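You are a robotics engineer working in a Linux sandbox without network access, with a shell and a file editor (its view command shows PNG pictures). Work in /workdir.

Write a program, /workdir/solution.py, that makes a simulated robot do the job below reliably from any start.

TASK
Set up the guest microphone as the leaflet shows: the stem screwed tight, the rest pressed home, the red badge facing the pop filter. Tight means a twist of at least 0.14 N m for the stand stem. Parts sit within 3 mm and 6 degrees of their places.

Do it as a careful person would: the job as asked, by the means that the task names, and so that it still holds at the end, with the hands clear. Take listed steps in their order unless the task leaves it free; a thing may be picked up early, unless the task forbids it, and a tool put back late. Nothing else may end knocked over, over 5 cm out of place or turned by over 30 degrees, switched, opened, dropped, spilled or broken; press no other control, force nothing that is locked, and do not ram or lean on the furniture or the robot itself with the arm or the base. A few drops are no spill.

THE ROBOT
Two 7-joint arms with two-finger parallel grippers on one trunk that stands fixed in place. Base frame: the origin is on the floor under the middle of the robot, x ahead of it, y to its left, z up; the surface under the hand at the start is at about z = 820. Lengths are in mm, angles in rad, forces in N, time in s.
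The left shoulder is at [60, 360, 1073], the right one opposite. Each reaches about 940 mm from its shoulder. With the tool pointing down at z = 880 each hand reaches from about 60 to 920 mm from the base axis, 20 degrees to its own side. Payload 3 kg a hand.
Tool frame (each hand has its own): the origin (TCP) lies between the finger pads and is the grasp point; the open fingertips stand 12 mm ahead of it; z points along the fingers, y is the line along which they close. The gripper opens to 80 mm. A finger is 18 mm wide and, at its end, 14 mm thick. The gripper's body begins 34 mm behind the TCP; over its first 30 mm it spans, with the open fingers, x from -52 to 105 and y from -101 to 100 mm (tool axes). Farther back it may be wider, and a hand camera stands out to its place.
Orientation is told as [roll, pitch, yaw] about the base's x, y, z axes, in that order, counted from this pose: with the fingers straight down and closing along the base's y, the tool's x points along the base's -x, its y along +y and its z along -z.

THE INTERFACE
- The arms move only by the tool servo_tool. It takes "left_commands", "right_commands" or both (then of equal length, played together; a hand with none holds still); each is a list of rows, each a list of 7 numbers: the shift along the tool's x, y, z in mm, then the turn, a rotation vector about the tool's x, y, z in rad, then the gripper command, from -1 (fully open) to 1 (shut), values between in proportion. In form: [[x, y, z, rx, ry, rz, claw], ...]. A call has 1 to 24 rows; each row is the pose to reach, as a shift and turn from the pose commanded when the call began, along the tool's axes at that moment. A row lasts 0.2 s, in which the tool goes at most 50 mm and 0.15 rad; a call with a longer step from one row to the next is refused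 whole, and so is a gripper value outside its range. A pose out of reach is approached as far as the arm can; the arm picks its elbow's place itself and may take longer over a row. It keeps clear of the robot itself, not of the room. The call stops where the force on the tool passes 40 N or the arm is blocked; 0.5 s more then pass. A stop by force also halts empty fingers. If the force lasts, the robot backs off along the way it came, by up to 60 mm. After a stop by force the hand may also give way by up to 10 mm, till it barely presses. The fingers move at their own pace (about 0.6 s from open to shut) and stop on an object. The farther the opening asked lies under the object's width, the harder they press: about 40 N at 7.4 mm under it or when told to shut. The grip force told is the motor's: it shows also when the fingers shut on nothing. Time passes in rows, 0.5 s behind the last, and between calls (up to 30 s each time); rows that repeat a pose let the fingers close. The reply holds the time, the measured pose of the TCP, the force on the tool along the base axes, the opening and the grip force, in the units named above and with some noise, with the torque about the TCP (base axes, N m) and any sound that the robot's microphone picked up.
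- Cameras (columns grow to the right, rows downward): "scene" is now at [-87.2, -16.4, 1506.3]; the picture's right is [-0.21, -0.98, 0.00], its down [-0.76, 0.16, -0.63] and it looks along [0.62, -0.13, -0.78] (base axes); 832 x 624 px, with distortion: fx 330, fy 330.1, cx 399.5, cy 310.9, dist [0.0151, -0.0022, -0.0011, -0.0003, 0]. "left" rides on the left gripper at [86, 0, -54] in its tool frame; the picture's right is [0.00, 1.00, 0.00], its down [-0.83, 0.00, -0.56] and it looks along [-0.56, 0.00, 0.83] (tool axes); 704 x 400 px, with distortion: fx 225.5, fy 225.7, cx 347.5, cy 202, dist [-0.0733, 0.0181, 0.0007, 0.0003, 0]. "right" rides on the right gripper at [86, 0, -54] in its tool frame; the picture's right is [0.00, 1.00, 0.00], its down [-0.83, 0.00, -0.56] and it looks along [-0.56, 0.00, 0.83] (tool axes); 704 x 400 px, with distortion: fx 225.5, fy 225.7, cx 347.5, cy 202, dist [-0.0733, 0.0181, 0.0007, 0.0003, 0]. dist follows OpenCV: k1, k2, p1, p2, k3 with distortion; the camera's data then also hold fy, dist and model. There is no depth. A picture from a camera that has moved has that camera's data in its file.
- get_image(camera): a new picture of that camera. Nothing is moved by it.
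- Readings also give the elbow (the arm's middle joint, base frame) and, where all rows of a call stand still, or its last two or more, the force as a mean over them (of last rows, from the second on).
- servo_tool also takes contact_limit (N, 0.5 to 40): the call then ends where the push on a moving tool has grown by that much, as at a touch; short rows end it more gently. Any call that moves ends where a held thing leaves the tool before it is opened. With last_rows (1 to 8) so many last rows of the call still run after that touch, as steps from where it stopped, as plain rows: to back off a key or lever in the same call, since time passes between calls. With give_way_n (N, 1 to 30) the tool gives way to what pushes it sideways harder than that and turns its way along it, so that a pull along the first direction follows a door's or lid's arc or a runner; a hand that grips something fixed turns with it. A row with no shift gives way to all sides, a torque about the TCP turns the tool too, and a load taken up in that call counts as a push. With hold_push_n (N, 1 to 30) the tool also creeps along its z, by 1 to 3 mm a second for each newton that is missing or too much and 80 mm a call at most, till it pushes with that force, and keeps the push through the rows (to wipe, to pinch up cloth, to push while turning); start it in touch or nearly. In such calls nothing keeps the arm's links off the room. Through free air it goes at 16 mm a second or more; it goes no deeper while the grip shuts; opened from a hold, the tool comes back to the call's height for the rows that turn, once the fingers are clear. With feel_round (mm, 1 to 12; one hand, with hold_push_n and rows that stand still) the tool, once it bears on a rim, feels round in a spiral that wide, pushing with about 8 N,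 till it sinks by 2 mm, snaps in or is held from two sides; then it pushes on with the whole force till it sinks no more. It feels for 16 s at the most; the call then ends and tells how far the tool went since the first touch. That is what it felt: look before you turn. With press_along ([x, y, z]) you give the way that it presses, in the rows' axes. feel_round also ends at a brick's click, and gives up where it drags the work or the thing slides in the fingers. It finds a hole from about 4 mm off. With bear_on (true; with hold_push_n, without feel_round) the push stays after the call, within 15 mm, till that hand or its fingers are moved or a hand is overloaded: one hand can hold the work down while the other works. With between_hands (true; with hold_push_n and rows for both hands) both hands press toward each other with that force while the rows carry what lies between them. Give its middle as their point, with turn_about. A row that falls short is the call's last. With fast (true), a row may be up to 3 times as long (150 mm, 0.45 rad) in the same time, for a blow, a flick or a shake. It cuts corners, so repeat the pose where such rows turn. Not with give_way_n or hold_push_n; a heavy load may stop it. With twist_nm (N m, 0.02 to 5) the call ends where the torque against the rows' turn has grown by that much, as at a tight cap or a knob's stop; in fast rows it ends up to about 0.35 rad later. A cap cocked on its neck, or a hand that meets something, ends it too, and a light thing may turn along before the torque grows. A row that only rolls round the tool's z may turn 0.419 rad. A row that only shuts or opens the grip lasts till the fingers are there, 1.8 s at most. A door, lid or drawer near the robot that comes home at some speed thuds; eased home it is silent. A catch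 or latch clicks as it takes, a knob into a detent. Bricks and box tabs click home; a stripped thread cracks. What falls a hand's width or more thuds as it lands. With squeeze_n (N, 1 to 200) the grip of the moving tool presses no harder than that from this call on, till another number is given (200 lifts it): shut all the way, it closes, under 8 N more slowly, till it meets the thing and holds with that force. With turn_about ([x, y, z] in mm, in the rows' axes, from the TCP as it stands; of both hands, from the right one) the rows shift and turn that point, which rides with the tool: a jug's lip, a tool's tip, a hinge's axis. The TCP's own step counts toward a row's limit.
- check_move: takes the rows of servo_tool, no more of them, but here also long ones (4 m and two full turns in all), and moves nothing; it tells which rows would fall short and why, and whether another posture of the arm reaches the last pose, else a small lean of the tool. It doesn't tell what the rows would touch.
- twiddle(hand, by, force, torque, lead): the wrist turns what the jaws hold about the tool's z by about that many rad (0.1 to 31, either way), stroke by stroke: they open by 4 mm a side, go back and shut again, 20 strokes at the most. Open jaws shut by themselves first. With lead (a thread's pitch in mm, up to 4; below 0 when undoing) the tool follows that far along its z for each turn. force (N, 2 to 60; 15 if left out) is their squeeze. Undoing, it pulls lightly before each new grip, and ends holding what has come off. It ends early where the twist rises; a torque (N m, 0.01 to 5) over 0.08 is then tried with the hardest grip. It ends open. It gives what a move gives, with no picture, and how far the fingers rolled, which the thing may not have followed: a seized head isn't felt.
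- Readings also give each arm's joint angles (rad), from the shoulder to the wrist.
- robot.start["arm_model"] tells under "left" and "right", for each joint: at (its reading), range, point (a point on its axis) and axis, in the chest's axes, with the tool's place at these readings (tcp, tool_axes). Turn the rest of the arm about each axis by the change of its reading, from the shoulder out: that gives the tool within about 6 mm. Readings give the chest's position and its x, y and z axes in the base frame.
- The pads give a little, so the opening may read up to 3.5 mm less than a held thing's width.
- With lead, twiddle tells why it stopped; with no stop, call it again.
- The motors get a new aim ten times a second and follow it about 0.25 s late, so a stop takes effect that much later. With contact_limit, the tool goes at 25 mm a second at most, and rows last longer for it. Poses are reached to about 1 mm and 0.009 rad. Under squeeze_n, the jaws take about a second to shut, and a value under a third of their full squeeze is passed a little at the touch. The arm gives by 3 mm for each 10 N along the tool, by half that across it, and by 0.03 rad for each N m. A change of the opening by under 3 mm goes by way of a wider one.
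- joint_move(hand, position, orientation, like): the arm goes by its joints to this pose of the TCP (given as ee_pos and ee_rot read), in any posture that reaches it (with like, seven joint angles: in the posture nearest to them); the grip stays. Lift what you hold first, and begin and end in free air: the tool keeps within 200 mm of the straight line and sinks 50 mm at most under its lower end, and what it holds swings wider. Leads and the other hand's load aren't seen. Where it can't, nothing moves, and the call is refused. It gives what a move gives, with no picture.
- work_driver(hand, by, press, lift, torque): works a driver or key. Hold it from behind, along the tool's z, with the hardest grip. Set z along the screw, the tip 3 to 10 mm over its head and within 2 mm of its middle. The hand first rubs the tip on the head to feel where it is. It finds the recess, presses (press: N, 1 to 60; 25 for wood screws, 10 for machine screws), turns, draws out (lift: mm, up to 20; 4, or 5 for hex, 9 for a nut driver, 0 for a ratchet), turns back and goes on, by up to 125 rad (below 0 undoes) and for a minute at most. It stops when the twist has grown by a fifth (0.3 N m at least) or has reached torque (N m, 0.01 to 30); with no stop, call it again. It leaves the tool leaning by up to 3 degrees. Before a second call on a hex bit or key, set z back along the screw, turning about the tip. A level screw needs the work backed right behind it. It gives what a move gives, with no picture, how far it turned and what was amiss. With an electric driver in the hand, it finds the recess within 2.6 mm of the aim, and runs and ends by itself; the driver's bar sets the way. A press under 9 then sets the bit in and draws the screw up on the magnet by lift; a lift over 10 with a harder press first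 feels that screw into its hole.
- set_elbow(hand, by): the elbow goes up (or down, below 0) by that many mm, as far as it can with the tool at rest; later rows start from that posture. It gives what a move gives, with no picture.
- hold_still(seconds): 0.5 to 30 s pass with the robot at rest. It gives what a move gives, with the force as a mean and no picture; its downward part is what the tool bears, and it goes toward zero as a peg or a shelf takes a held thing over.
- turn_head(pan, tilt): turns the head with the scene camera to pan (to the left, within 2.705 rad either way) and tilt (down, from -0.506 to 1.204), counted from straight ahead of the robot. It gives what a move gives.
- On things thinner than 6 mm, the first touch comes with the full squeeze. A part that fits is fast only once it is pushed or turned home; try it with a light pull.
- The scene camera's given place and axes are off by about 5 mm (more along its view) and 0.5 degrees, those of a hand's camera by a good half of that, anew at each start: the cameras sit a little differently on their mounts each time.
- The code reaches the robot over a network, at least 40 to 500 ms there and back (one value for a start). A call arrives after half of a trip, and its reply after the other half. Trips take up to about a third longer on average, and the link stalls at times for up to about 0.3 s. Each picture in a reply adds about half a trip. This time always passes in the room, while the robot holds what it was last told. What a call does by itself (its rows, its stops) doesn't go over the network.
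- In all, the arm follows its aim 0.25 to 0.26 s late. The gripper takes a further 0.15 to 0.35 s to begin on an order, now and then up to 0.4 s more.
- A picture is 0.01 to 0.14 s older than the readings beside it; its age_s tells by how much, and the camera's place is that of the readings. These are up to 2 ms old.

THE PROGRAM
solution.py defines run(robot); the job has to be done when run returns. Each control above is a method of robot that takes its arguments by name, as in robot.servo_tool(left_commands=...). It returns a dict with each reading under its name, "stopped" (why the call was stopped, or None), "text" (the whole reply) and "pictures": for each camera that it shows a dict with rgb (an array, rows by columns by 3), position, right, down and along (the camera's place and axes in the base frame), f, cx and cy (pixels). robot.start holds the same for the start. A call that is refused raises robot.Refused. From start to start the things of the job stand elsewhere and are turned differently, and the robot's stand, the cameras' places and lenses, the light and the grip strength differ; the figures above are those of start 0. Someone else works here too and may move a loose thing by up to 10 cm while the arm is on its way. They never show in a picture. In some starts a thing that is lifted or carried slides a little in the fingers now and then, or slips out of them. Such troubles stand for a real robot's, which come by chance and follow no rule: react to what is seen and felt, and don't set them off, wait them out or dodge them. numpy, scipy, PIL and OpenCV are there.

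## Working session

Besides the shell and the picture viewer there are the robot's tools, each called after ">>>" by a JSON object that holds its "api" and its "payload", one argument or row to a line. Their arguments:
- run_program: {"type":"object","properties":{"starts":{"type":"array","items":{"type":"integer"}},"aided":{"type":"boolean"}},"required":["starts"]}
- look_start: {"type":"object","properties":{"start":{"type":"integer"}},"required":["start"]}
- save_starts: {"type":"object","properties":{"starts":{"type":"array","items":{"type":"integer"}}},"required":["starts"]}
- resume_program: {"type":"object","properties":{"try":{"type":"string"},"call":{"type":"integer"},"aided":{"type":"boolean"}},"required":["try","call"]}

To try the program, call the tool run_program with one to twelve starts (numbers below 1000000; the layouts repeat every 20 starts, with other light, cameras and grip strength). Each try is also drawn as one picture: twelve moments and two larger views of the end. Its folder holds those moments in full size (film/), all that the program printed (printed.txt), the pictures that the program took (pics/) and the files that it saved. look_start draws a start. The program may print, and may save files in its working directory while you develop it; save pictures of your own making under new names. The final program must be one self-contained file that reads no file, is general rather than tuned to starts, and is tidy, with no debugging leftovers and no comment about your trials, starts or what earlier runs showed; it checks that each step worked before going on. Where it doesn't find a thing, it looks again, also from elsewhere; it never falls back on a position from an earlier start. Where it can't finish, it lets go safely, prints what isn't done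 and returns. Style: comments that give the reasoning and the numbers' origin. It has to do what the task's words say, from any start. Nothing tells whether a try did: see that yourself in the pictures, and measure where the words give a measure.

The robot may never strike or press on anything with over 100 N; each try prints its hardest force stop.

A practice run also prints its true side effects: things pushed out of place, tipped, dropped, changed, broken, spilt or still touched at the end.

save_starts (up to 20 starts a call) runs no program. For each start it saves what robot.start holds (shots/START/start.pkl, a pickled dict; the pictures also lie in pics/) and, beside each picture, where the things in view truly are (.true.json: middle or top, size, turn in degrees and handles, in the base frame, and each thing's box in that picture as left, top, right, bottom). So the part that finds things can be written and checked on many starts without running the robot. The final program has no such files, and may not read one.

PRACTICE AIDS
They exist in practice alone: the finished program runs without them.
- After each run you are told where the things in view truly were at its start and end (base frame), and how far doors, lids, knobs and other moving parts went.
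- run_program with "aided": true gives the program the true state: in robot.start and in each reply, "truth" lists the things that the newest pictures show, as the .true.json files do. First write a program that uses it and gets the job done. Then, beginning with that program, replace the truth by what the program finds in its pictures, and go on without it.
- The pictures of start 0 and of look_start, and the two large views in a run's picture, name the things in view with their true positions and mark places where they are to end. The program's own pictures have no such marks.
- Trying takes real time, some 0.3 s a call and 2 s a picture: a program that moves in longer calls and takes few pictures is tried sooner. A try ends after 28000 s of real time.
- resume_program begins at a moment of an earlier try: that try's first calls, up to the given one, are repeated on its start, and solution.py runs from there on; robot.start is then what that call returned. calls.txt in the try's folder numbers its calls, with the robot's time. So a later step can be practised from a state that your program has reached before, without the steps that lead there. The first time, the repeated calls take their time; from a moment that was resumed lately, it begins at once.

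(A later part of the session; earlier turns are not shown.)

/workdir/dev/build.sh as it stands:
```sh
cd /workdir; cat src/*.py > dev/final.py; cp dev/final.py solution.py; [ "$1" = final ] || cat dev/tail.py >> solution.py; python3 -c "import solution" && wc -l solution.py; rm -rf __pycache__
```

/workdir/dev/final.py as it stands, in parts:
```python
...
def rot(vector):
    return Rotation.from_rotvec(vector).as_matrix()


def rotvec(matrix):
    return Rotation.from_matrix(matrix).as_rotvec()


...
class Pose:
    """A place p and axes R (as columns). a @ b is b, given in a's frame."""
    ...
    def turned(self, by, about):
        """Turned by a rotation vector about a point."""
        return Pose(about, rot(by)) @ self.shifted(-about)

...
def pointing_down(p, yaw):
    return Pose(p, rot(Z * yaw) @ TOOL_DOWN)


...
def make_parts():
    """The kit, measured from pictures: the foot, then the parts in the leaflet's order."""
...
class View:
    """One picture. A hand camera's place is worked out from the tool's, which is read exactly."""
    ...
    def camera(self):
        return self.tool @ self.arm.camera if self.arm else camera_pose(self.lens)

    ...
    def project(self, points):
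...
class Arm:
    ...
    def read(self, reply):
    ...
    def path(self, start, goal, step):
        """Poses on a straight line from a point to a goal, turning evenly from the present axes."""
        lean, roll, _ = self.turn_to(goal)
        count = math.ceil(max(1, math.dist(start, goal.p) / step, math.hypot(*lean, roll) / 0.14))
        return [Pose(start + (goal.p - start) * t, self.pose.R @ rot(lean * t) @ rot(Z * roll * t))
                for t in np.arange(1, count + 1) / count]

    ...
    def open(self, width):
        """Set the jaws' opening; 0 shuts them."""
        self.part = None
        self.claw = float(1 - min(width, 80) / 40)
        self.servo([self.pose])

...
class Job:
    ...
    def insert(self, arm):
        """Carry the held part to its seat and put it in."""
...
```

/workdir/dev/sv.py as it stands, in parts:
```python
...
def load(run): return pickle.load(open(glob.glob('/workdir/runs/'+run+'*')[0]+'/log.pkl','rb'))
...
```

>>> {"api": "resume_program", "payload": {
  "try": "042_start216",
  "call": 286,
  "aided": true
}}

```text
start 216: the program ran to its end; ended at 618 s after 2 calls; force stops 0; side effects: gm filter is still touched; picture: runs/044_start216/film.png
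truly, at the start (base frame, mm): guest microphone middle [474.0, -197.0, 884.0], turned -165.0 degrees; stand stem middle [366.0, -127.0, 855.0], turned 56.0 degrees; shock mount middle [480.0, 75.0, 845.0], turned -85.0 degrees; foam hood middle [530.0, -286.0, 851.0], turned 25.0 degrees; pop filter middle [481.0, 168.0, 827.0], turned -88.0 degrees; on air switch middle [808.0, -415.0, 1120.0], turned to -0.0 degrees (shut 0.0, open 24.0); leaflet middle [699.0, -65.0, 953.0], turned -90.0 degrees; water jug middle [630.0, 330.0, 925.0], turned -90.0 degrees; microphone foot middle [470.0, -65.0, 845.0], turned -90.0 degrees; tumbler middle [700.0, 100.0, 1368.0], turned -90.0 degrees; tumbler middle [700.0, 200.0, 1368.0], turned -90.0 degrees; succulent middle [710.0, -130.0, 1374.0], turned -90.0 degrees; teaspoon middle [420.0, 320.0, 827.0], turned -5.0 degrees; mug middle [430.0, 420.0, 867.0], turned 180.0 degrees; spray bottle trigger middle [222.0, -545.0, 1045.0], turned to -0.0 degrees (shut 0.0, open 20.0); cards drawer middle [463.0, -36.0, 691.0], slid to 0.0 (shut 0.0, open 300.0)
truly, at the end (base frame, mm): guest microphone middle [469.0, -64.0, 988.0], turned -93.0 degrees; stand stem middle [468.0, -65.0, 882.0], turned 116.0 degrees; shock mount middle [468.0, -65.0, 929.0], turned -100.0 degrees; foam hood middle [469.0, -64.0, 1034.0], turned 15.0 degrees; pop filter middle [535.0, 262.0, 852.0], turned -110.0 degrees; teaspoon middle [416.0, 308.0, 827.0], turned 8.0 degrees; mug middle [430.0, 420.0, 867.0], turned 180.0 degrees; water jug middle [630.0, 330.0, 925.0], turned -90.0 degrees; spray bottle trigger middle [222.0, -545.0, 1045.0], turned to -0.0 degrees (shut 0.0, open 20.0); stationery drawer middle [463.0, 536.0, 691.0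], slid to 0.0 (shut 0.0, open 300.0); kettle switch middle [563.0, 613.0, 858.0], turned to 0.0 degrees (shut 0.0, open 14.0); spray bottle middle [185.0, -545.0, 955.0], turned -180.0 degrees; mug middle [315.0, -560.0, 867.0], turned 110.0 degrees; microphone foot middle [468.0, -65.0, 845.0], turned -91.0 degrees; cards drawer middle [463.0, -36.0, 691.0], slid to 0.0 (shut 0.0, open 300.0); kettle base cord middle [775.0, 513.0, 855.0]
truly, parts that move: on air switch turns from 0 (shut) to 24 (open) degrees: -0 at the start, -0 to -0 on the way, -0 at the end; spray bottle trigger turns from 0 (shut) to 20 (open) degrees: -0 at the start, -0 to -0 on the way, -0 at the end; cards drawer slides from 0 (shut) to 300 (open) mm: 0 at the start, 0 to 0 on the way, 0 at the end; kettle switch turns from 0 (shut) to 14 (open) degrees: 0 at the start, 0 to 0 on the way, 0 at the end; kettle lid turns from 0 (shut) to 82 (open) degrees: -0 at the start, -0 to -0 on the way, -0 at the end; cleaning drawer slides from 0 (shut) to 300 (open) mm: 0 at the start, 0 to 0 on the way, 0 at the end; stationery drawer slides from 0 (shut) to 300 (open) mm: 0 at the start, 0 to 0 on the way, 0 at the end
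time: 617.0
left_ee_pos: [482.6, 280.6, 860.1]
left_ee_rot: [-0.005, 0.0, -0.344]
left_ft_force: [-0.1, -0.8, -0.9]
left_ft_torque: [0.01, 0.03, 0.01]
left_grip_width: 12.6
left_gripper_force: 21.1
left_joint angles: [-0.325, 0.089, 0.492, 2.632, -0.089, 0.433, -0.096]
left_elbow: [165.8, 358.4, 1379.3]
right_ee_pos: [380.1, -378.4, 1140.9]
right_ee_rot: [-0.003, -0.003, -0.002]
right_ft_force: [0.2, 0.1, -0.3]
right_ft_torque: [0.02, 0.0, 0.01]
right_grip_width: 80.2
right_gripper_force: 0.0
right_joint angles: [0.225, -0.792, -0.22, 2.574, -0.164, 1.347, 0.106]
right_elbow: [-100.8, -416.3, 1351.7]
left joints allow a turn about the tool's z of: [4.189, -2.094]
chest position: [0.1, 0.3, 1073.0]
chest axes: [[1.0, 0.0, -0.0001], [0.0, 1.0, -0.0001], [0.0001, 0.0001, 1.0]]
head pan, tilt: [-0.03, 0.899]
guest microphone [469.0, -64.0, 988.0] -93.0 0
stand stem [468.0, -65.0, 882.0] 116.0 0
shock mount [468.0, -65.0, 929.0] -100.0 0
foam hood [469.0, -64.0, 1034.0] 15.0 0
pop filter [535.0, 262.0, 852.0] -110.0 90
teaspoon [416.0, 308.0, 827.0] 8.0 5
mug [430.0, 420.0, 867.0] 180.0 0
water jug [630.0, 330.0, 925.0] -90.0 0
spray bottle trigger [222.0, -545.0, 1045.0] None None
stationery drawer [463.0, 536.0, 691.0] None None
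kettle switch [563.0, 613.0, 858.0] None None
spray bottle [185.0, -545.0, 955.0] -180.0 0
mug [315.0, -560.0, 867.0] 110.0 0
microphone foot [468.0, -65.0, 845.0] -91.0 0
cards drawer [463.0, -36.0, 691.0] None None
kettle base cord [775.0, 513.0, 855.0] None None
scene pop filter [535.0, 262.0, 852.0] -110.0 90
scene teaspoon [416.0, 308.0, 827.0] 8.0 5
scene mug [430.0, 420.0, 867.0] 180.0 0
scene water jug [630.0, 330.0, 925.0] -90.0 0
scene mug [315.0, -560.0, 867.0] 110.0 0
scene microphone foot [468.0, -65.0, 845.0] -91.0 0
left pop filter [535.0, 262.0, 852.0] -110.0 90
left teaspoon [416.0, 308.0, 827.0] 8.0 5
left mug [430.0, 420.0, 867.0] 180.0 0
left water jug [630.0, 330.0, 925.0] -90.0 0
left mug [315.0, -560.0, 867.0] 110.0 0
left microphone foot [468.0, -65.0, 845.0] -91.0 0
```

```bash
cd /workdir && echo 4 > dev/home.txt && sh dev/build.sh
```

```text
1536 solution.py
```

>>> {"api": "resume_program", "payload": {
  "try": "042_start216",
  "call": 257,
  "aided": true
}}

```text
start 216: the program ran to its end; ended at 1076 s after 229 calls; force stops 0; side effects: none; picture: runs/045_start216/film.png
truly, at the start (base frame, mm): guest microphone middle [474.0, -197.0, 884.0], turned -165.0 degrees; stand stem middle [366.0, -127.0, 855.0], turned 56.0 degrees; shock mount middle [480.0, 75.0, 845.0], turned -85.0 degrees; foam hood middle [530.0, -286.0, 851.0], turned 25.0 degrees; pop filter middle [481.0, 168.0, 827.0], turned -88.0 degrees; on air switch middle [808.0, -415.0, 1120.0], turned to -0.0 degrees (shut 0.0, open 24.0); leaflet middle [699.0, -65.0, 953.0], turned -90.0 degrees; water jug middle [630.0, 330.0, 925.0], turned -90.0 degrees; microphone foot middle [470.0, -65.0, 845.0], turned -90.0 degrees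; tumbler middle [700.0, 100.0, 1368.0], turned -90.0 degrees; tumbler middle [700.0, 200.0, 1368.0], turned -90.0 degrees; succulent middle [710.0, -130.0, 1374.0], turned -90.0 degrees; teaspoon middle [420.0, 320.0, 827.0], turned -5.0 degrees; mug middle [430.0, 420.0, 867.0], turned 180.0 degrees; spray bottle trigger middle [222.0, -545.0, 1045.0], turned to -0.0 degrees (shut 0.0, open 20.0); cards drawer middle [463.0, -36.0, 691.0], slid to 0.0 (shut 0.0, open 300.0)
truly, at the end (base frame, mm): guest microphone middle [480.0, -82.0, 988.0], turned -92.0 degrees; stand stem middle [480.0, -81.0, 882.0], turned 105.0 degrees; shock mount middle [480.0, -81.0, 929.0], turned -111.0 degrees; foam hood middle [480.0, -82.0, 1034.0], turned 15.0 degrees; pop filter middle [534.0, 263.0, 827.0], turned -110.0 degrees; spray bottle trigger middle [222.0, -545.0, 1045.0], turned to -0.0 degrees (shut 0.0, open 20.0); mug middle [430.0, 420.0, 867.0], turned 180.0 degrees; teaspoon middle [421.0, 327.0, 827.0], turned -2.0 degrees; spray bottle middle [185.0, -545.0, 955.0], turned -180.0 degrees; mug middle [315.0, -560.0, 867.0], turned 110.0 degrees; water jug middle [634.0, 327.0, 925.0], turned -85.0 degrees; script sheet middle [455.0, -620.0, 820.0], its own corners [[369.0, -715.0, 820.0], [516.0, -733.0, 821.0], [541.0, -525.0, 820.0], [394.0, -507.0, 820.0]], 100% lying open; kettle switch middle [563.0, 613.0, 858.0], turned to 0.0 degrees (shut 0.0, open 14.0); mug middle [730.0, 370.0, 1369.0], turned 140.0 degrees; tumbler middle [700.0, 200.0, 1368.0], turned -90.0 degrees; mug middle [685.0, 555.0, 1369.0], turned -110.0 degrees
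truly, parts that move: on air switch turns from 0 (shut) to 24 (open) degrees: -0 at the start, -0 to -0 on the way, -0 at the end; spray bottle trigger turns from 0 (shut) to 20 (open) degrees: -0 at the start, -0 to -0 on the way, -0 at the end; cards drawer slides from 0 (shut) to 300 (open) mm: 0 at the start, 0 to 0 on the way, 0 at the end; kettle switch turns from 0 (shut) to 14 (open) degrees: 0 at the start, 0 to 0 on the way, 0 at the end; kettle lid turns from 0 (shut) to 82 (open) degrees: -0 at the start, -0 to -0 on the way, -0 at the end; cleaning drawer slides from 0 (shut) to 300 (open) mm: 0 at the start, 0 to 0 on the way, 0 at the end; stationery drawer slides from 0 (shut) to 300 (open) mm: 0 at the start, 0 to 0 on the way, 0 at the end
Trying again: the left hand was stopped on its way.
Trying again: the hands have no room at the pop filter.
Trying again: the hands have no room at the pop filter.
Trying again: the hands have no room at the pop filter.
Trying again: the hands have no room at the pop filter.
Trying again: the hands have no room at the pop filter.
Trying again: the hands have no room at the pop filter.
Trying again: the hands have no room at the pop filter.
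Trying again: the hands have no room at the pop filter.
Trying again: the hands have no room at the pop filter.
Trying again: the hands have no room at the pop filter.
Trying again: the hands have no room at the pop filter.
Not fitted: pop filter.
```

```bash
cd /workdir && head -24 runs/045_start216/trace.txt | cut -c1-330; echo; sed -n 14,48p runs/045_start216/all.txt | cut -c1-420
```

```text
 568.1   #9 set_elb l by=300 [339.7, -40.4, 1070.0] y15 w 79.6 | left hand out of reach, approached as far as the arm can: row 1
 585.3  survey  #19 L5 edges -152 136 cams [ 88.4   2.7 -55.8] [ 86.9  -2.9 -53.3]
          foot at [467.6 -65.5 845. ] tilt 0.0 spin 179.2 T[468 -65 845] y-91 t0
          pop filter at [537.  262.2 827. ] tilt 90.0 spin -63.0 T[535 262 827] y-110 t90
 603.0   track pop filter  #24 L6 pop filter at [534.7 261.8 827.1] tilt 90.0 spin -25.1 T[535 262 827] y-110 t90 sup 0.70 pres 0.99
 609.4   track pop filter  #29 L7 pop filter at [534.4 261.9 827.2] tilt 90.0 spin -21.2 T[535 262 827] y-110 t90 sup 0.60 pres 0.98
 613.5  pick pop filter #32 L7 MAKESHIFT left yaw -20 pitch -180 w 12.7 g 22 clear 4
 632.7   #36 servo_t l  [470.7, -224.6, 878.0] y-179 w 12.9 | the left wrist leant on something, up to 27 N stopped in row 7 (left hand): the arm was blocked (hand on something outside); the commanded pose is now the measured one
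 632.7   TROUBLE the left hand was stopped on its way | 
 681.6   #41 servo_t l contact=4 [481.8, 282.6, 838.1] y-20 w 12.7 | stopped in row 10 (left hand): touch
 684.7  let_go #43 L7 
 718.3  survey  #62 L13 edges -164 124 cams [ 88.4   2.7 -55.8] [ 86.9  -2.9 -53.3]
          foot at [479.7 -82.1 844.9] tilt 0.0 spin 167.7 T[480 -81 845] y-102 t0
          pop filter at [535.2 263.3 827. ] tilt 90.0 spin 162.0 T[534 263 827] y-110 t90
 718.3   TROUBLE the hands have no room at the pop filter | pop filter T[534 263 827] y-110 t90
 718.3  TROUBLE the hands have no room at the pop filter | pop filter T[534 263 827] y-110 t90
 718.3  let_go #62 L13 
 759.4  survey  #78 L19 edges -164 124 cams [ 88.4   2.7 -55.8] [ 86.9  -2.9 -53.3]
          foot at [479.5 -81.6 845. ] tilt 0.0 spin 167.8 T[480 -81 845] y-102 t0
          pop filter at [534.3 263.3 827.1] tilt 90.0 spin -97.1 T[534 263 827] y-110 t90
 759.4   TROUBLE the hands have no room at the pop filter | pop filter T[534 263 827] y-110 t90
 759.4  TROUBLE the hands have no room at the pop filter | pop filter T[534 263 827] y-110 t90
 759.4  let_go #78 L19 
 777.5   #85 set_elb l by=300 [340.3, -38.9, 1071.3] y15 w 79.7 | left hand out of reach, approached as far as the arm can: row 1

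 603.0 #23 servo_tool left  [482.4, 282.5, 874.1] [  0.   0. -20.] [-0.2  0.   0.3  2.6 -0.   0.5 -0.1] [154.2, 347.4, 1387.1] 35.0 0.1 [-0.3, -0.7, 0.2] 
 604.7 #25 servo_tool left contact=12 [483.8, 281.1, 872.1] [  0.   0. -20.] [-0.2  0.   0.3  2.6 -0.   0.5 -0.1] [156.8, 347.0, 1384.2] 35.0 0.0 [-0.1, -0.1, 0.7] 
 605.8 #26 servo_tool left contact=12 [482.6, 281.3, 872.1] [  0.   0. -20.] [-0.2  0.   0.3  2.6 -0.   0.5 -0.1] [155.0, 348.2, 1386.8] 35.0 0.0 [-0.5, 0.3, 0.3] 
 606.9 #27 servo_tool left contact=12 [482.6, 281.2, 871.1] [  0.   0. -20.] [-0.2  0.   0.3  2.6 -0.   0.5 -0.1] [156.8, 349.1, 1384.7] 35.0 0.1 [-1.2, 0.3, 0.0] 
 609.4 #28 servo_tool left contact=5 [481.7, 280.1, 835.3] [  0.   0. -20.] [-0.1  0.2  0.3  2.6 -0.1  0.4 -0.1] [192.8, 355.2, 1370.5] 34.9 0.0 [-1.0, 0.3, 1.7] 
 611.0 #30 servo_tool left contact=12 [481.8, 280.1, 835.2] [  0.   0. -20.] [-0.1  0.2  0.3  2.6 -0.1  0.4 -0.1] [190.0, 354.6, 1371.1] 34.9 0.2 [-1.2, -1.3, 3.2] 
 612.1 #31 servo_tool left contact=12 [482.0, 280.9, 835.6] [ -0.  -0. -20.] [-0.2  0.2  0.3  2.6 -0.1  0.4 -0.1] [189.5, 355.8, 1374.5] 34.9 0.0 [-0.5, -1.2, 1.7] 
 613.5 #32 servo_tool left  [481.7, 280.9, 835.3] [ -0.  -0. -20.] [-0.2  0.2  0.3  2.6 -0.1  0.4 -0.1] [189.5, 355.8, 1374.5] 12.7 21.6 [-0.6, -0.9, 3.3] 
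 615.4 #33 servo_tool left  [481.2, 281.1, 859.7] [ -0.   0. -20.] [-0.2  0.1  0.3  2.6 -0.1  0.4 -0.1] [163.9, 349.7, 1383.4] 12.7 21.1 [0.3, -0.6, -0.1] 
 625.5 #34 servo_tool left  [480.4, 284.4, 1120.1] [ -0.   0. -20.] [-0.2 -0.4  0.3  2.4  0.1  1.2 -0.3] [6.2, 324.2, 1391.5] 12.8 21.2 [0.5, 0.3, -0.5] 
 630.3 #35 servo_tool left  [473.7, -226.2, 1117.2] [  -0.    0. -180.] [ 0.5  0.6  0.7  1.1 -0.4  1.5 -2. ] [242.9, 191.8, 1285.8] 13.2 21.5 [-0.3, 1.1, -0.3] 
 632.7 #36 servo_tool left  [470.7, -224.6, 878.0] [  -0.   -1. -179.] [ 0.5  0.8  0.6  1.5 -0.5  1.  -1.9] [284.6, 183.9, 1233.3] 12.9 21.1 [-0.4, 0.2, -0.7] the left wrist leant on something, up to 27 N stopped in row 7 (left hand): the arm was blocked (hand on something outside); the commanded pose is now the measured one
 646.2 #37 servo_tool left contact=10 [471.3, -224.3, 1118.5] [  -0.   -1. -179.] [ 0.5  0.7  0.7  1.1 -0.4  1.5 -2. ] [246.3, 194.1, 1285.1] 12.9 21.3 [-1.0, 0.4, -0.9] 
 666.2 #38 servo_tool left contact=10 [482.6, 256.1, 1117.9] [  0.   0. -28.] [-0.2 -0.4  0.4  2.3  0.1  1.2 -0.4] [12.1, 323.3, 1395.3] 12.9 21.2 [0.3, 0.1, -0.1] 
 668.0 #39 servo_tool left contact=10 [482.0, 281.2, 1115.2] [ -0.  -0. -20.] [-0.2 -0.4  0.3  2.4  0.2  1.2 -0.3] [7.0, 320.1, 1393.2] 12.9 20.8 [0.6, 0.4, -0.5] 
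 678.5 #40 servo_tool left contact=10 [480.6, 278.3, 874.7] [ -0.  -0. -21.] [-0.2  0.   0.4  2.6 -0.   0.5 -0.2] [152.2, 347.9, 1387.4] 12.8 21.1 [-0.5, -0.2, -0.3] 
 681.6 #41 servo_tool left contact=4 [481.8, 282.6, 838.1] [ -0.  -0. -20.] [-0.2  0.2  0.3  2.6 -0.1  0.4 -0.1] [189.9, 358.2, 1372.9] 12.7 21.0 [0.0, -0.1, -0.5] stopped in row 10 (left hand): touch
 683.0 #42 servo_tool left  [481.8, 282.6, 838.1] [ -0.   0. -20.] [-0.2  0.2  0.3  2.6 -0.1  0.4 -0.1] [189.9, 358.2, 1372.9] 34.7 0.1 [-0.3, -0.8, -0.9] 
 684.7 #43 servo_tool left  [481.9, 283.6, 908.8] [ -0.  -0. -20.] [-0.2 -0.1  0.4  2.6  0.1  0.6 -0.2] [119.1, 343.0, 1392.9] 34.7 0.1 [0.9, -0.2, -0.7] 
 686.2 #44 servo_tool left  [482.2, 282.1, 1026.7] [ -0.  -0. -20.] [-0.2 -0.3  0.3  2.5  0.1  0.9 -0.3] [40.3, 328.2, 1394.9] 34.7 0.0 [0.1, 0.4, 0.0] 
 688.2 #45 servo_tool left  [380.4, 378.8, 1140.2] [0. 0. 0.] [-0.3 -0.8  0.2  2.6  0.1  1.3 -0.2] [-91.9, 293.4, 1353.6] 34.7 0.0 [-0.6, 1.0, 0.3] 
 690.0 #46 servo_tool left  [380.5, 378.8, 1140.2] [0. 1. 0.] [-0.3 -0.8  0.2  2.6  0.1  1.3 -0.2] [-90.7, 299.7, 1355.1] 79.7 0.1 [0.8, -0.3, 0.8] 
 691.1 #47 servo_tool right  [378.5, -381.0, 1140.3] [ 0. -0.  0.] [ 0.2 -0.8 -0.2  2.6 -0.2  1.3  0.1] [-102.4, -412.0, 1353.9] 80.2 0.0 [-0.1, 0.4, -0.6] 
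 694.4 #48 servo_tool left  [406.0, 135.4, 1093.0] [  0.   0. -57.] [ 0.1 -0.5  0.4  2.5  0.2  1.1 -0.6] [-21.7, 334.0, 1391.6] 79.7 0.1 [0.3, 0.1, -0.4] 
 697.6 #50 servo_tool left  [337.9, -43.2, 1068.0] [ 0.  0. 15.] [-0.1 -0.3  1.   2.3  0.3  1.1  1. ] [10.3, 285.0, 1385.3] 79.7 0.1 [-0.5, 0.2, -0.2] 
 702.3 #52 servo_tool left  [443.6, 53.4, 1060.9] [  0.  -1. -81.] [ 0.1 -0.2  0.6  2.3  0.1  1.  -0.8] [63.6, 314.0, 1397.5] 79.7 0.1 [0.1, -0.2, 0.2] 
 703.5 #53 servo_tool left  [441.6, 51.7, 1000.6] [ -0.   0. -81.] [ 0.1 -0.1  0.6  2.4  0.1  0.9 -0.8] [95.0, 307.9, 1393.9] 79.7 0.0 [0.4, 0.1, 1.1] 
 707.1 #55 servo_tool left  [382.3, 380.3, 1136.4] [-0.  0.  0.] [-0.4 -0.8  0.2  2.6  0.2  1.3 -0.2] [-87.4, 283.2, 1355.8] 79.7 0.0 [0.2, 0.6, 0.5] 
 709.7 #56 servo_tool right  [402.8, -264.8, 1091.4] [-0. -0. 58.] [ 0.6 -0.6 -0.3  2.6 -0.2  1.2 -0.6] [-35.1, -444.1, 1376.1] 80.2 0.0 [-0.7, -0.7, 0.0] 
 713.1 #58 servo_tool right  [339.8, -98.8, 1071.0] [ -0.   0. -15.] [ 0.5 -0.5  0.2  2.6  0.1  1.1  0.9] [-26.7, -383.7, 1388.7] 80.2 0.1 [-0.6, 0.6, -0.2] 
 717.1 #60 servo_tool right  [446.2, -188.7, 1058.0] [ 0.  0. 81.] [ 0.6 -0.4 -0.2  2.5 -0.1  1.  -0.9] [41.1, -397.9, 1393.2] 80.2 0.1 [0.3, 0.1, 0.8] 
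 718.3 #61 servo_tool right  [446.6, -187.4, 1000.3] [-0. -0. 81.] [ 0.6 -0.3 -0.2  2.6 -0.1  0.8 -0.9] [60.7, -379.6, 1398.7] 80.2 0.1 [-1.1, 0.8, 0.5] 
 731.4 #63 servo_tool left  [382.3, 380.4, 1136.3] [-0.  0.  0.] [-0.4 -0.8  0.2  2.6  0.2  1.3 -0.2] [-87.4, 283.2, 1355.8] 79.7 0.0 [0.1, -0.3, 0.3] 
 734.5 #64 servo_tool right  [378.5, -379.0, 1141.1] [-0.  0. -0.] [ 0.1 -0.8 -0.2  2.6 -0.1  1.3  0.1] [-104.6, -396.0, 1354.6] 80.2 0.2 [0.2, 0.5, 0.4] 
 735.5 #65 servo_tool right  [378.5, -378.9, 1141.0] [-0.  0.  0.] [ 0.1 -0.8 -0.2  2.6 -0.1  1.3  0.1] [-100.2, -396.7, 1354.4] 80.2 0.1 [0.3, -0.3, -0.4] 
```

View /workdir/runs/045_start216/film.png

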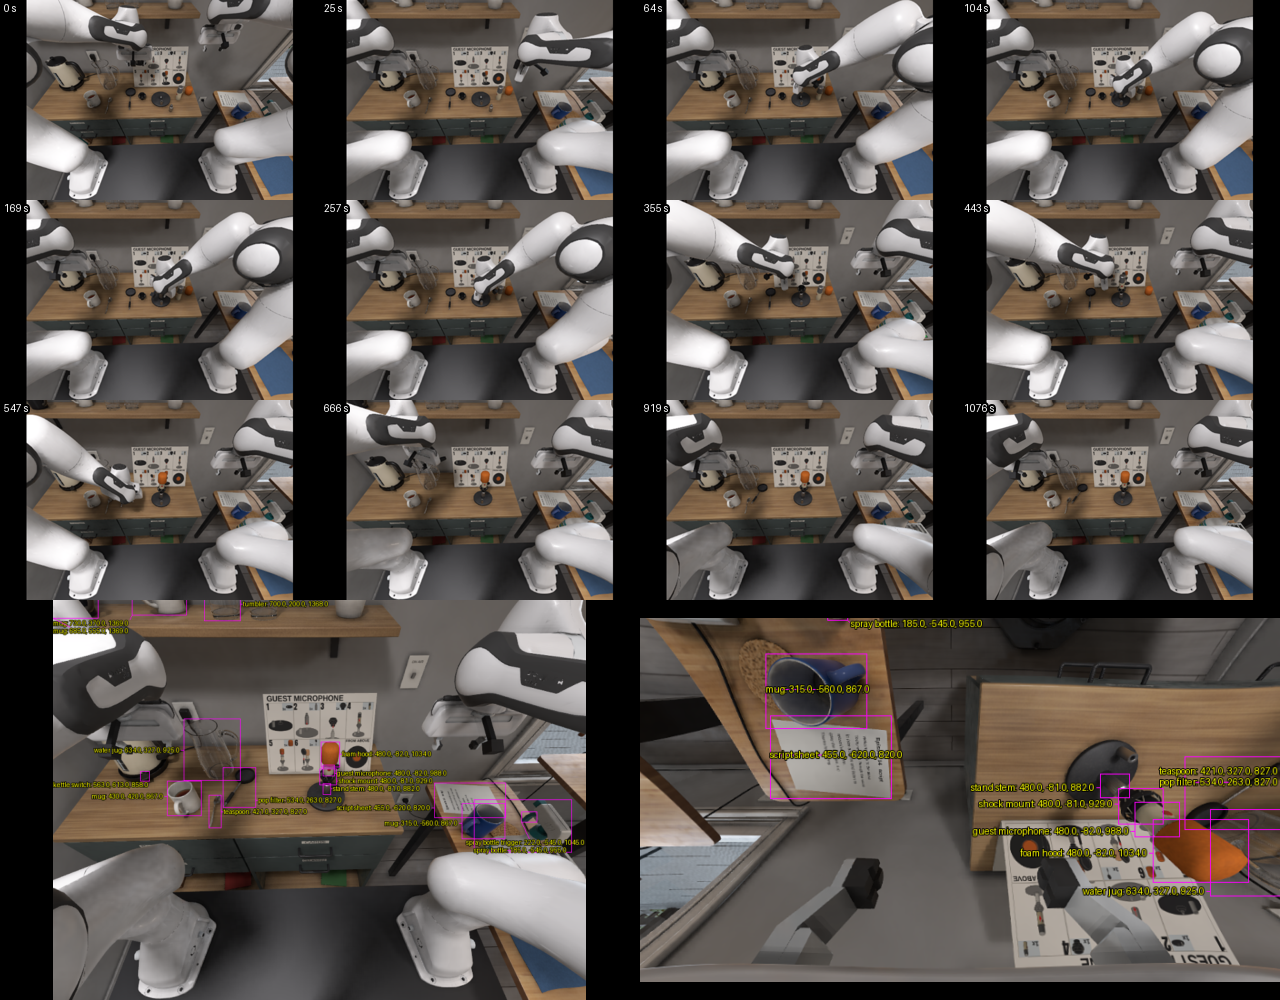

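```bash
cd /workdir && rm -f dev/home.txt && sh dev/build.sh final && cat dev/u16.py && cat dev/ed.py && python3 - <<'EOF'
import pickle, json, glob, numpy as np
np.set_printoptions(precision=1, suppress=True, linewidth=200)
s=pickle.load(open('shots/0/start.pkl','rb'))
print(json.dumps(s['arm_model']['left'])[:1500])
for k in range(20):
    T={}
    for f in glob.glob(f'shots/{k}/pics/*.true.json'):
        d=json.load(open(f)); d=d if isinstance(d,list) else d.get('things',d)
        for t in d: T.setdefault(t['name'],[]).append(t['centre'])
    f=np.array(T['microphone foot'][0][:2])
    o=lambda n:[(np.array(c[:2])-f).astype(int).tolist() for c in T.get(n,[]) if c[2]<1100 and (n!='mug' or c[1]>0)][:1]
    print(k,f,*[(n[:6],o(n)) for n in('water jug','mug','teaspoon','foam hood','pop filter','guest microphone')])
EOF
```

```text
1419 solution.py
exec(open('/workdir/dev/u8.py').read().split("if __name__")[0])
import json
from multiprocessing import Pool
NN={'foot':'microphone foot','stem':'stand stem','shock mount':'shock mount','microphone':'guest microphone','foam hood':'foam hood','pop filter':'pop filter'}
j=job('033_start63',5); b=j.bench; LO=np.array(b.low)-j.foot.pose.p[:2]; HI=np.array(b.high)-j.foot.pose.p[:2]
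def layout(s):
    T={}
    for f in glob.glob('/workdir/shots/%d/**/*.true.json'%s,recursive=True):
        d=json.load(open(f)); d=d if isinstance(d,list) else d.get('things',d); T.update({t['name']:t for t in d})
    return T
def one(s):
    T=layout(s); rg=np.random.default_rng(s); out=[]
    if not all(n in T for n in NN.values()): return ['%d incomplete'%s]
    for k in range(1,6):
      n=0
      while n<int(sys.argv[1]):
        for p in b.parts:
            t=T[NN[p.name]]; R=np.eye(3)
            if p is j.foot: R=rot(Z*math.pi)
            if p is j.filter: R=rot(Z*math.radians(t['yaw']+90))@rot(Y*math.pi/2)
            if p is j.mic: R=rot(Z*rg.uniform(0,6.28))
            p.pose=Pose(np.array(t['centre'])-R@p.middle,R)
        b.home=b.parts[1:k]
        for p in b.home: p.pose=b.seat(p)
        b.low,b.high=LO+j.foot.pose.p[:2],HI+j.foot.pose.p[:2]
        p=b.parts[k]; a=rg.uniform(0,6.28); p.pose=p.pose.turned(Z*rg.uniform(-.25,.25),p.centre).shifted(rg.uniform(45,100)*np.array([math.cos(a),math.sin(a),0]))
        c=p.pose(p.cloud)[:,:2]
        if b.gap(p)<8 or (c.max(0)>b.high).any() or (p.centre[:2]<b.low+20).any(): continue
        n+=1
        try: arm,g,pr=j.choose_grasp(p); r='' if pr else 'makeshift'
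        except Trouble:
            gaps=[nearest(o.pose(o.cloud),p.centre) for o in b.parts[k+1:]]; r='NOROOM near %.0f'%min(gaps+[999])
        out.append(r and '%d %s %s %s'%(s,p.name,(p.centre-j.foot.pose.p)[:2].round(),r))
    return out
print(LO,HI)
with Pool(8) as P: R=sum(P.map(one,range(20)),[])
print(len(R),sum('NOROOM' in r for r in R),sum('make' in r for r in R)); print('; '.join(r for r in R if r)[:3500])
def sub(f,a,b):
    f='/workdir/'+f; s=open(f).read(); assert s.count(a)==1,(f,a,s.count(a)); open(f,'w').write(s.replace(a,b))
def cut(f,a,b,new):
    f='/workdir/'+f; s=open(f).read(); i=s.index(a); j=s.index(b,i) if b else len(s); open(f,'w').write(s[:i]+new+s[j:])
A,B,C,D,E,T='src/a_geometry.py','src/b_vision.py','src/c_arm.py','src/d_bench.py','src/e_job.py','dev/tail.py'
{"at": [0.53896, 0.09879, 0.12322, 1.77291, -0.01257, 1.27077, 0.66532], "range": [[-2.86234, 2.86234], [-1.72788, 1.72788], [-2.86234, 2.86234], [0.10472, 3.03687], [-2.86234, 2.86234], [-0.57596, 3.12414], [-3.64774, 2.07694]], "point": [[60.0, 360.0, 0.0], [60.0, 360.0, 0.0], [86.7, 344.0, 314.5], [151.5, 293.5, 306.4], [459.9, 52.8, 271.7], [459.9, 52.8, 271.7], [529.1, -1.5, 164.7]], "axis": [[0.0, 0.0, -1.0], [0.5133, 0.8582, 0.0], [-0.0846, 0.0506, -0.9951], [0.6143, 0.7889, -0.0121], [-0.7515, 0.5898, 0.2956], [0.6173, 0.7867, -0.0001], [0.0001, 0.0, 1.0]], "slides": [false, false, false, false, false, false, false], "tcp": [529.1, -1.5, 64.7], "tool_axes": [[-1.0, 0.0, 0.0001], [0.0, 1.0, 0.0], [-0.0001, 0.0, -1.0]]}
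0 [ 470. -165.] ('water ', [[160, 395]]) ('mug', []) ('teaspo', [[-50, 385]]) ('foam h', [[-56, -223]]) ('pop fi', [[-8, 245]]) ('guest ', [[-67, -124]])
1 [470. -65.] ('water ', []) ('mug', []) ('teaspo', [[-50, 385]]) ('foam h', [[27, -240]]) ('pop fi', [[6, 249]]) ('guest ', [[-78, -198]])
2 [720. -65.] ('water ', [[160, 395]]) ('mug', [[-40, 485]]) ('teaspo', [[-50, 385]]) ('foam h', [[54, -161]]) ('pop fi', [[-20, 243]]) ('guest ', [[-81, -183]])
3 [470. -65.] ('water ', [[160, 395]]) ('mug', [[-40, 485]]) ('teaspo', [[-50, 385]]) ('foam h', [[70, -175]]) ('pop fi', [[-11, 240]]) ('guest ', [[-60, -135]])
4 [620. -65.] ('water ', [[160, 395]]) ('mug', [[-40, 485]]) ('teaspo', [[-50, 385]]) ('foam h', [[-74, -128]]) ('pop fi', [[-22, 248]]) ('guest ', [[49, -149]])
5 [520. -65.] ('water ', [[160, 395]]) ('mug', [[-40, 485]]) ('teaspo', [[-50, 385]]) ('foam h', [[49, -120]]) ('pop fi', [[3, 236]]) ('guest ', [[-96, 124]])
6 [ 470. -165.] ('water ', [[160, 395]]) ('mug', [[-40, 485]]) ('teaspo', [[-50, 385]]) ('foam h', [[0, -175]]) ('pop fi', [[-4, 233]]) ('guest ', [[-77, -212]])
7 [520. -65.] ('water ', [[160, 395]]) ('mug', [[-40, 485]]) ('teaspo', [[-50, 385]]) ('foam h', [[66, -144]]) ('pop fi', [[-15, 248]]) ('guest ', [[-52, -129]])
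8 [420. -65.] ('water ', [[160, 395]]) ('mug', [[-40, 485]]) ('teaspo', [[-50, 385]]) ('foam h', [[68, -139]]) ('pop fi', [[-23, 255]]) ('guest ', [[-97, -211]])
9 [570. -65.] ('water ', [[160, 395]]) ('mug', [[-40, 485]]) ('teaspo', [[-50, 385]]) ('foam h', [[40, -164]]) ('pop fi', [[14, 251]]) ('guest ', [[-66, -138]])
10 [470. -65.] ('water ', [[160, 395]]) ('mug', [[-40, 485]]) ('teaspo', [[-50, 385]]) ('foam h', [[36, -132]]) ('pop fi', [[5, 234]]) ('guest ', [[-76, -174]])
11 [520. -65.] ('water ', [[160, 395]]) ('mug', [[-40, 485]]) ('teaspo', [[-50, 385]]) ('foam h', [[-17, -184]]) ('pop fi', [[-25, 257]]) ('guest ', [[-29, 141]])
12 [ 520. -115.] ('water ', [[160, 395]]) ('mug', [[-40, 485]]) ('teaspo', [[-50, 385]]) ('foam h', [[-88, -194]]) ('pop fi', [[3, 235]]) ('guest ', [[-62, 134]])
13 [620. -65.] ('water ', [[160, 395]]) ('mug', [[-40, 485]]) ('teaspo', [[-50, 385]]) ('foam h', [[76, -146]]) ('pop fi', [[-4, 243]]) ('guest ', [[55, -229]])
14 [570. -65.] ('water ', [[160, 395]]) ('mug', [[-40, 485]]) ('teaspo', [[-50, 385]]) ('foam h', [[29, -200]]) ('pop fi', [[-26, 248]]) ('guest ', [[-64, -133]])
15 [420. -65.] ('water ', [[160, 395]]) ('mug', [[-40, 485]]) ('teaspo', [[-50, 385]]) ('foam h', [[63, -214]]) ('pop fi', [[6, 234]]) ('guest ', [[-39, -132]])
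16 [470. -65.] ('water ', [[160, 395]]) ('mug', [[-40, 485]]) ('teaspo', [[-50, 385]]) ('foam h', [[60, -221]]) ('pop fi', [[11, 233]]) ('guest ', [[4, -132]])
17 [620. -65.] ('water ', [[160, 395]]) ('mug', [[-40, 485]]) ('teaspo', [[-50, 385]]) ('foam h', [[45, -181]]) ('pop fi', [[2, 239]]) ('guest ', [[-90, -121]])
18 [ 570. -115.] ('water ', [[160, 395]]) ('mug', [[-40, 485]]) ('teaspo', [[-50, 385]]) ('foam h', [[-38, -126]]) ('pop fi', [[-17, 223]]) ('guest ', [[54, -237]])
19 [ 570. -115.] ('water ', [[160, 395]]) ('mug', [[-40, 485]]) ('teaspo', [[-50, 385]]) ('foam h', [[2, -192]]) ('pop fi', [[0, 239]]) ('guest ', [[-119, 14]])
```

```bash
cd /workdir && cat > dev/u17.py <<'EOF'
import sys, pickle, math, cv2, numpy as np
sys.path.insert(0,'/workdir/dev')
exec(open('/workdir/dev/final.py').read())
def fk(model,q):
    """points and axes of the joints, base frame"""
    T=Pose(Z*1073.1); pts=[]; axs=[]
    for p,a,q0,q1 in zip(model['point'],model['axis'],model['at'],q):
        p,a=np.array(p),np.array(a); pts.append(T(p)); axs.append(T.R@a)
        T=T@Pose().turned(a*(q1-q0),p)
    return pts,axs,T@Pose(model['tcp'],rot(rotvec(np.array(model['tool_axes']).T)))
def balls(model,q):
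    pts,axs,tool=fk(model,q); W=pts[5]; f=axs[4]; n=axs[5]
    if f@(pts[3]-W)<0: f=-f
    P=tool(-210*Z); out=[]
    for t in np.linspace(0,1,4): out.append((P+(W-P)*t,50,(0,255,0)))
    for t in np.linspace(0,1,4): out.append((W+n*82*t,50,(255,0,0)))
    for t in np.linspace(0,1,5): out.append((W+n*(82-20*t*t)+f*150*t,48,(255,0,255)))
    for t in np.linspace(0,1,4): out.append((W+f*(220+150*t),56,(0,0,255)))
    return out
if __name__=='__main__':
    tiles=[]
    for k in (0,1,2,3,5,8):
        s=pickle.load(open(f'/workdir/shots/{k}/start.pkl','rb')); pic=s['pictures']['scene']; v=View(pic); im=np.ascontiguousarray(pic['rgb'][...,::-1]); im=cv2.resize(im,None,fx=2,fy=2)
        for a in('left','right'):
            for c,r,col in balls(s['arm_model'][a],s[a+'_joint angles']):
                d=c-v.camera.p; d/=np.linalg.norm(d); e=np.cross(d,Z); e/=np.linalg.norm(e); g=np.cross(d,e); t=np.linspace(0,6.3,40)[:,None]
                cv2.polylines(im,[(v.project(c+r*(e*np.cos(t)+g*np.sin(t)))*2).astype(np.int32)],True,col,1)
        tiles.append(im[:420])
    cv2.imwrite('/tmp/fa.png',np.vstack(tiles[:3]))
EOF
python3 dev/u17.py
```

```text
(no output)
```

View /tmp/fa.png

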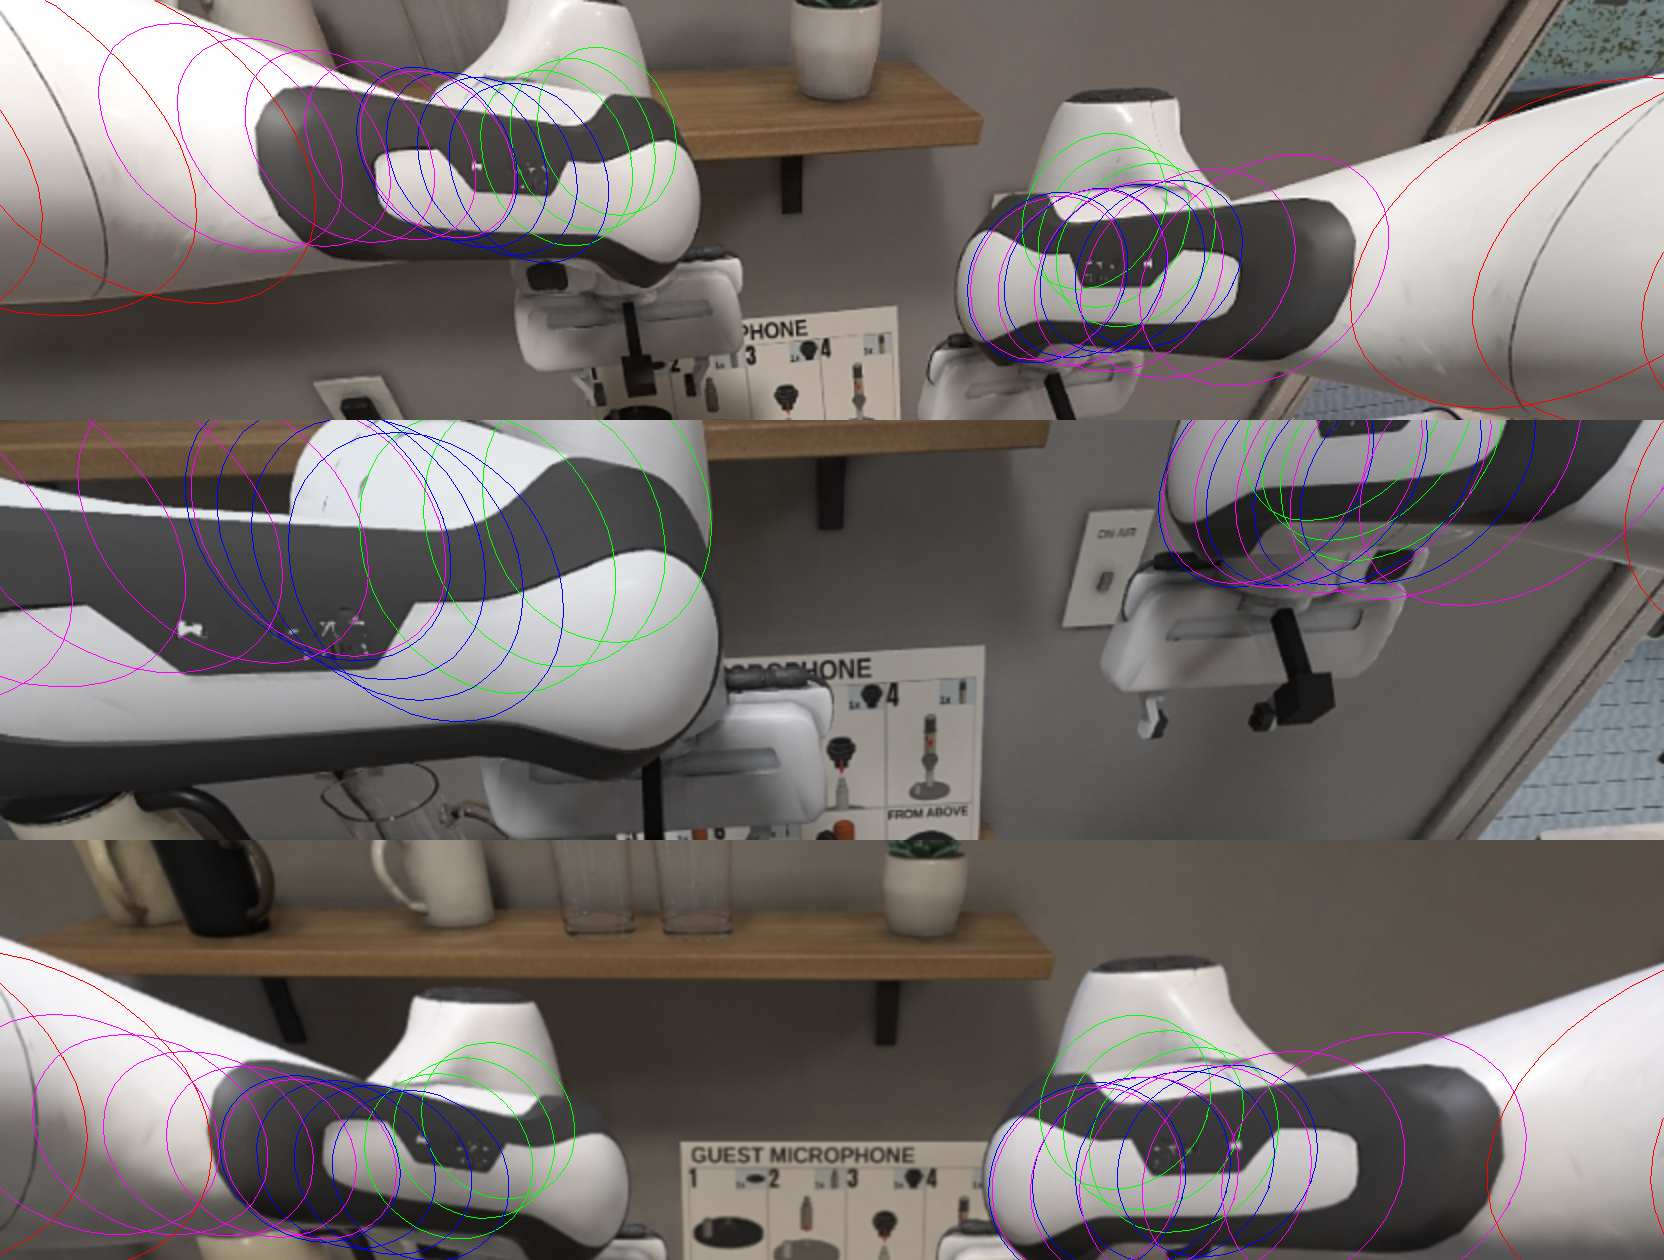

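```bash
cd /workdir && sed -i 's/def balls(model,q):/def balls(model,q,side=-1):/; s/n=axs\[5\]$/n=-side*axs[5]/; s/s\[a+._joint angles.\]):/s[a+"_joint angles"],1 if a=="left" else -1):/' dev/u17.py && cat > dev/u18.py <<'EOF'
exec(open('/workdir/dev/u17.py').read().split("if __name__")[0])
from scipy.optimize import least_squares
np.set_printoptions(precision=2, suppress=True, linewidth=200)
s=pickle.load(open('/workdir/shots/0/start.pkl','rb')); M=s['arm_model']
def ik(a,tool,elbow,q0):
    def r(q):
        p,ax,t=fk(M[a],q); return np.r_[t.p-tool.p,200*rotvec(t.R@tool.R.T),0.3*(p[3]-elbow)]
    return least_squares(r,q0).x
if __name__=='__main__':
    tool=pointing_down([470.7,-224.6,878],math.radians(-179)); q=ik('left',tool,np.array([284.6,183.9,1233.3]),[.5,.8,.6,1.5,-.5,1,-1.9])
    p,ax,t=fk(M['left'],q); print(q,p[3],p[5],t.p,ax[4],ax[5])
    hood=make_parts()[4]
    for at in((468,-65),(480,-81)):
        pts=hood.pieces[0]+(*at,820+182.5)
        print([round(np.linalg.norm(pts-c,axis=1).min()-r) for c,r,_ in balls(M['left'],q,1)])
EOF
python3 dev/u18.py; cat dev/u8.py | head -30; ls runs/045_start216/film; nproc
```

```text
[ 0.5   0.84  0.6   1.48 -0.53  1.   -1.89] [ 284.11  185.4  1234.25] [ 441.91 -141.81 1084.99] [ 470.77 -224.75  877.93] [-0.28  0.79  0.54] [ 0.94  0.33 -0.  ]
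[87, 61, 35, 12, 12, 30, 51, 74, 76, 72, 74, 84, 101, 123, 169, 216, 265]
[72, 47, 24, 4, 4, 25, 48, 72, 74, 74, 80, 93, 112, 136, 183, 231, 279]
exec(open('/workdir/dev/sv.py').read()); exec(open('/workdir/src/c_arm.py').read()+open('/workdir/src/e_job.py').read())
def job(run,i):
    L=load(run); b,V,A=setup(L,[i]); j=Job.__new__(Job); j.bench=b; j.failed=[]
    b0,V0,_=setup(L,list(range(6)),6); c=b0.foot.pose.p[:2]; b.low,b.high=Space(V0,c-(200,350),c+(180,430),8).bare(c)
    j.foot,j.stem,j.mount,j.mic,j.hood,j.filter=b.parts; j.arms=[]
    for n in('left','right'):
        a=Arm.__new__(Arm); a.name=n; a.side=1 if n=='left' else -1; a.shoulder=np.array([60.,360*a.side,1073]); a.pose=pointing_down([380,380*a.side,1140],0); a.camera=FA().camera; a.part=None; a.width=80; a.wrist=math.pi/4*(1); j.arms.append(a)
    j.left,j.right=j.arms; return j
if __name__=='__main__':
  for run,i in [('028_start111',30),('028_start112',37),('028_start114',31),('028_start114',61),('028_start115',30),('027_start109',22),('026_start104',32),('027_start107',25)]:
    j=job(run,i); p=j.bench.parts[len(j.bench.home)+1]; t0=time.time(); n=len(list(j.makeshift_grasps(p)))
    try: a,g,pr=j.choose_grasp(p); t=p.pose@g; s='%s proper %s yaw %.0f tilt %.0f roll %.0f pitch %.0f clear %.0f'%(a.name,pr,math.degrees(azimuth(t.R[:,1]))-90,180-math.degrees(t.tilt),math.degrees(math.asin(t.R[2,1])),math.degrees(pitch(g.inverse())),j.bench.clearance(a,t,p))
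    except Trouble as e: s=str(e)+' best %.0f'%max(j.bench.clearance(j.left,p.pose@g,p) for g in j.makeshift_grasps(p))
    print(run,p.name,p.centre-j.foot.pose.p,'%.0f'%math.degrees(p.pose.tilt),n,s,'%.1fs'%(time.time()-t0))
00_0s.png
01_25s.png
02_64s.png
03_104s.png
04_169s.png
05_257s.png
06_355s.png
07_443s.png
08_547s.png
09_666s.png
10_919s.png
11_1076s.png
2
```

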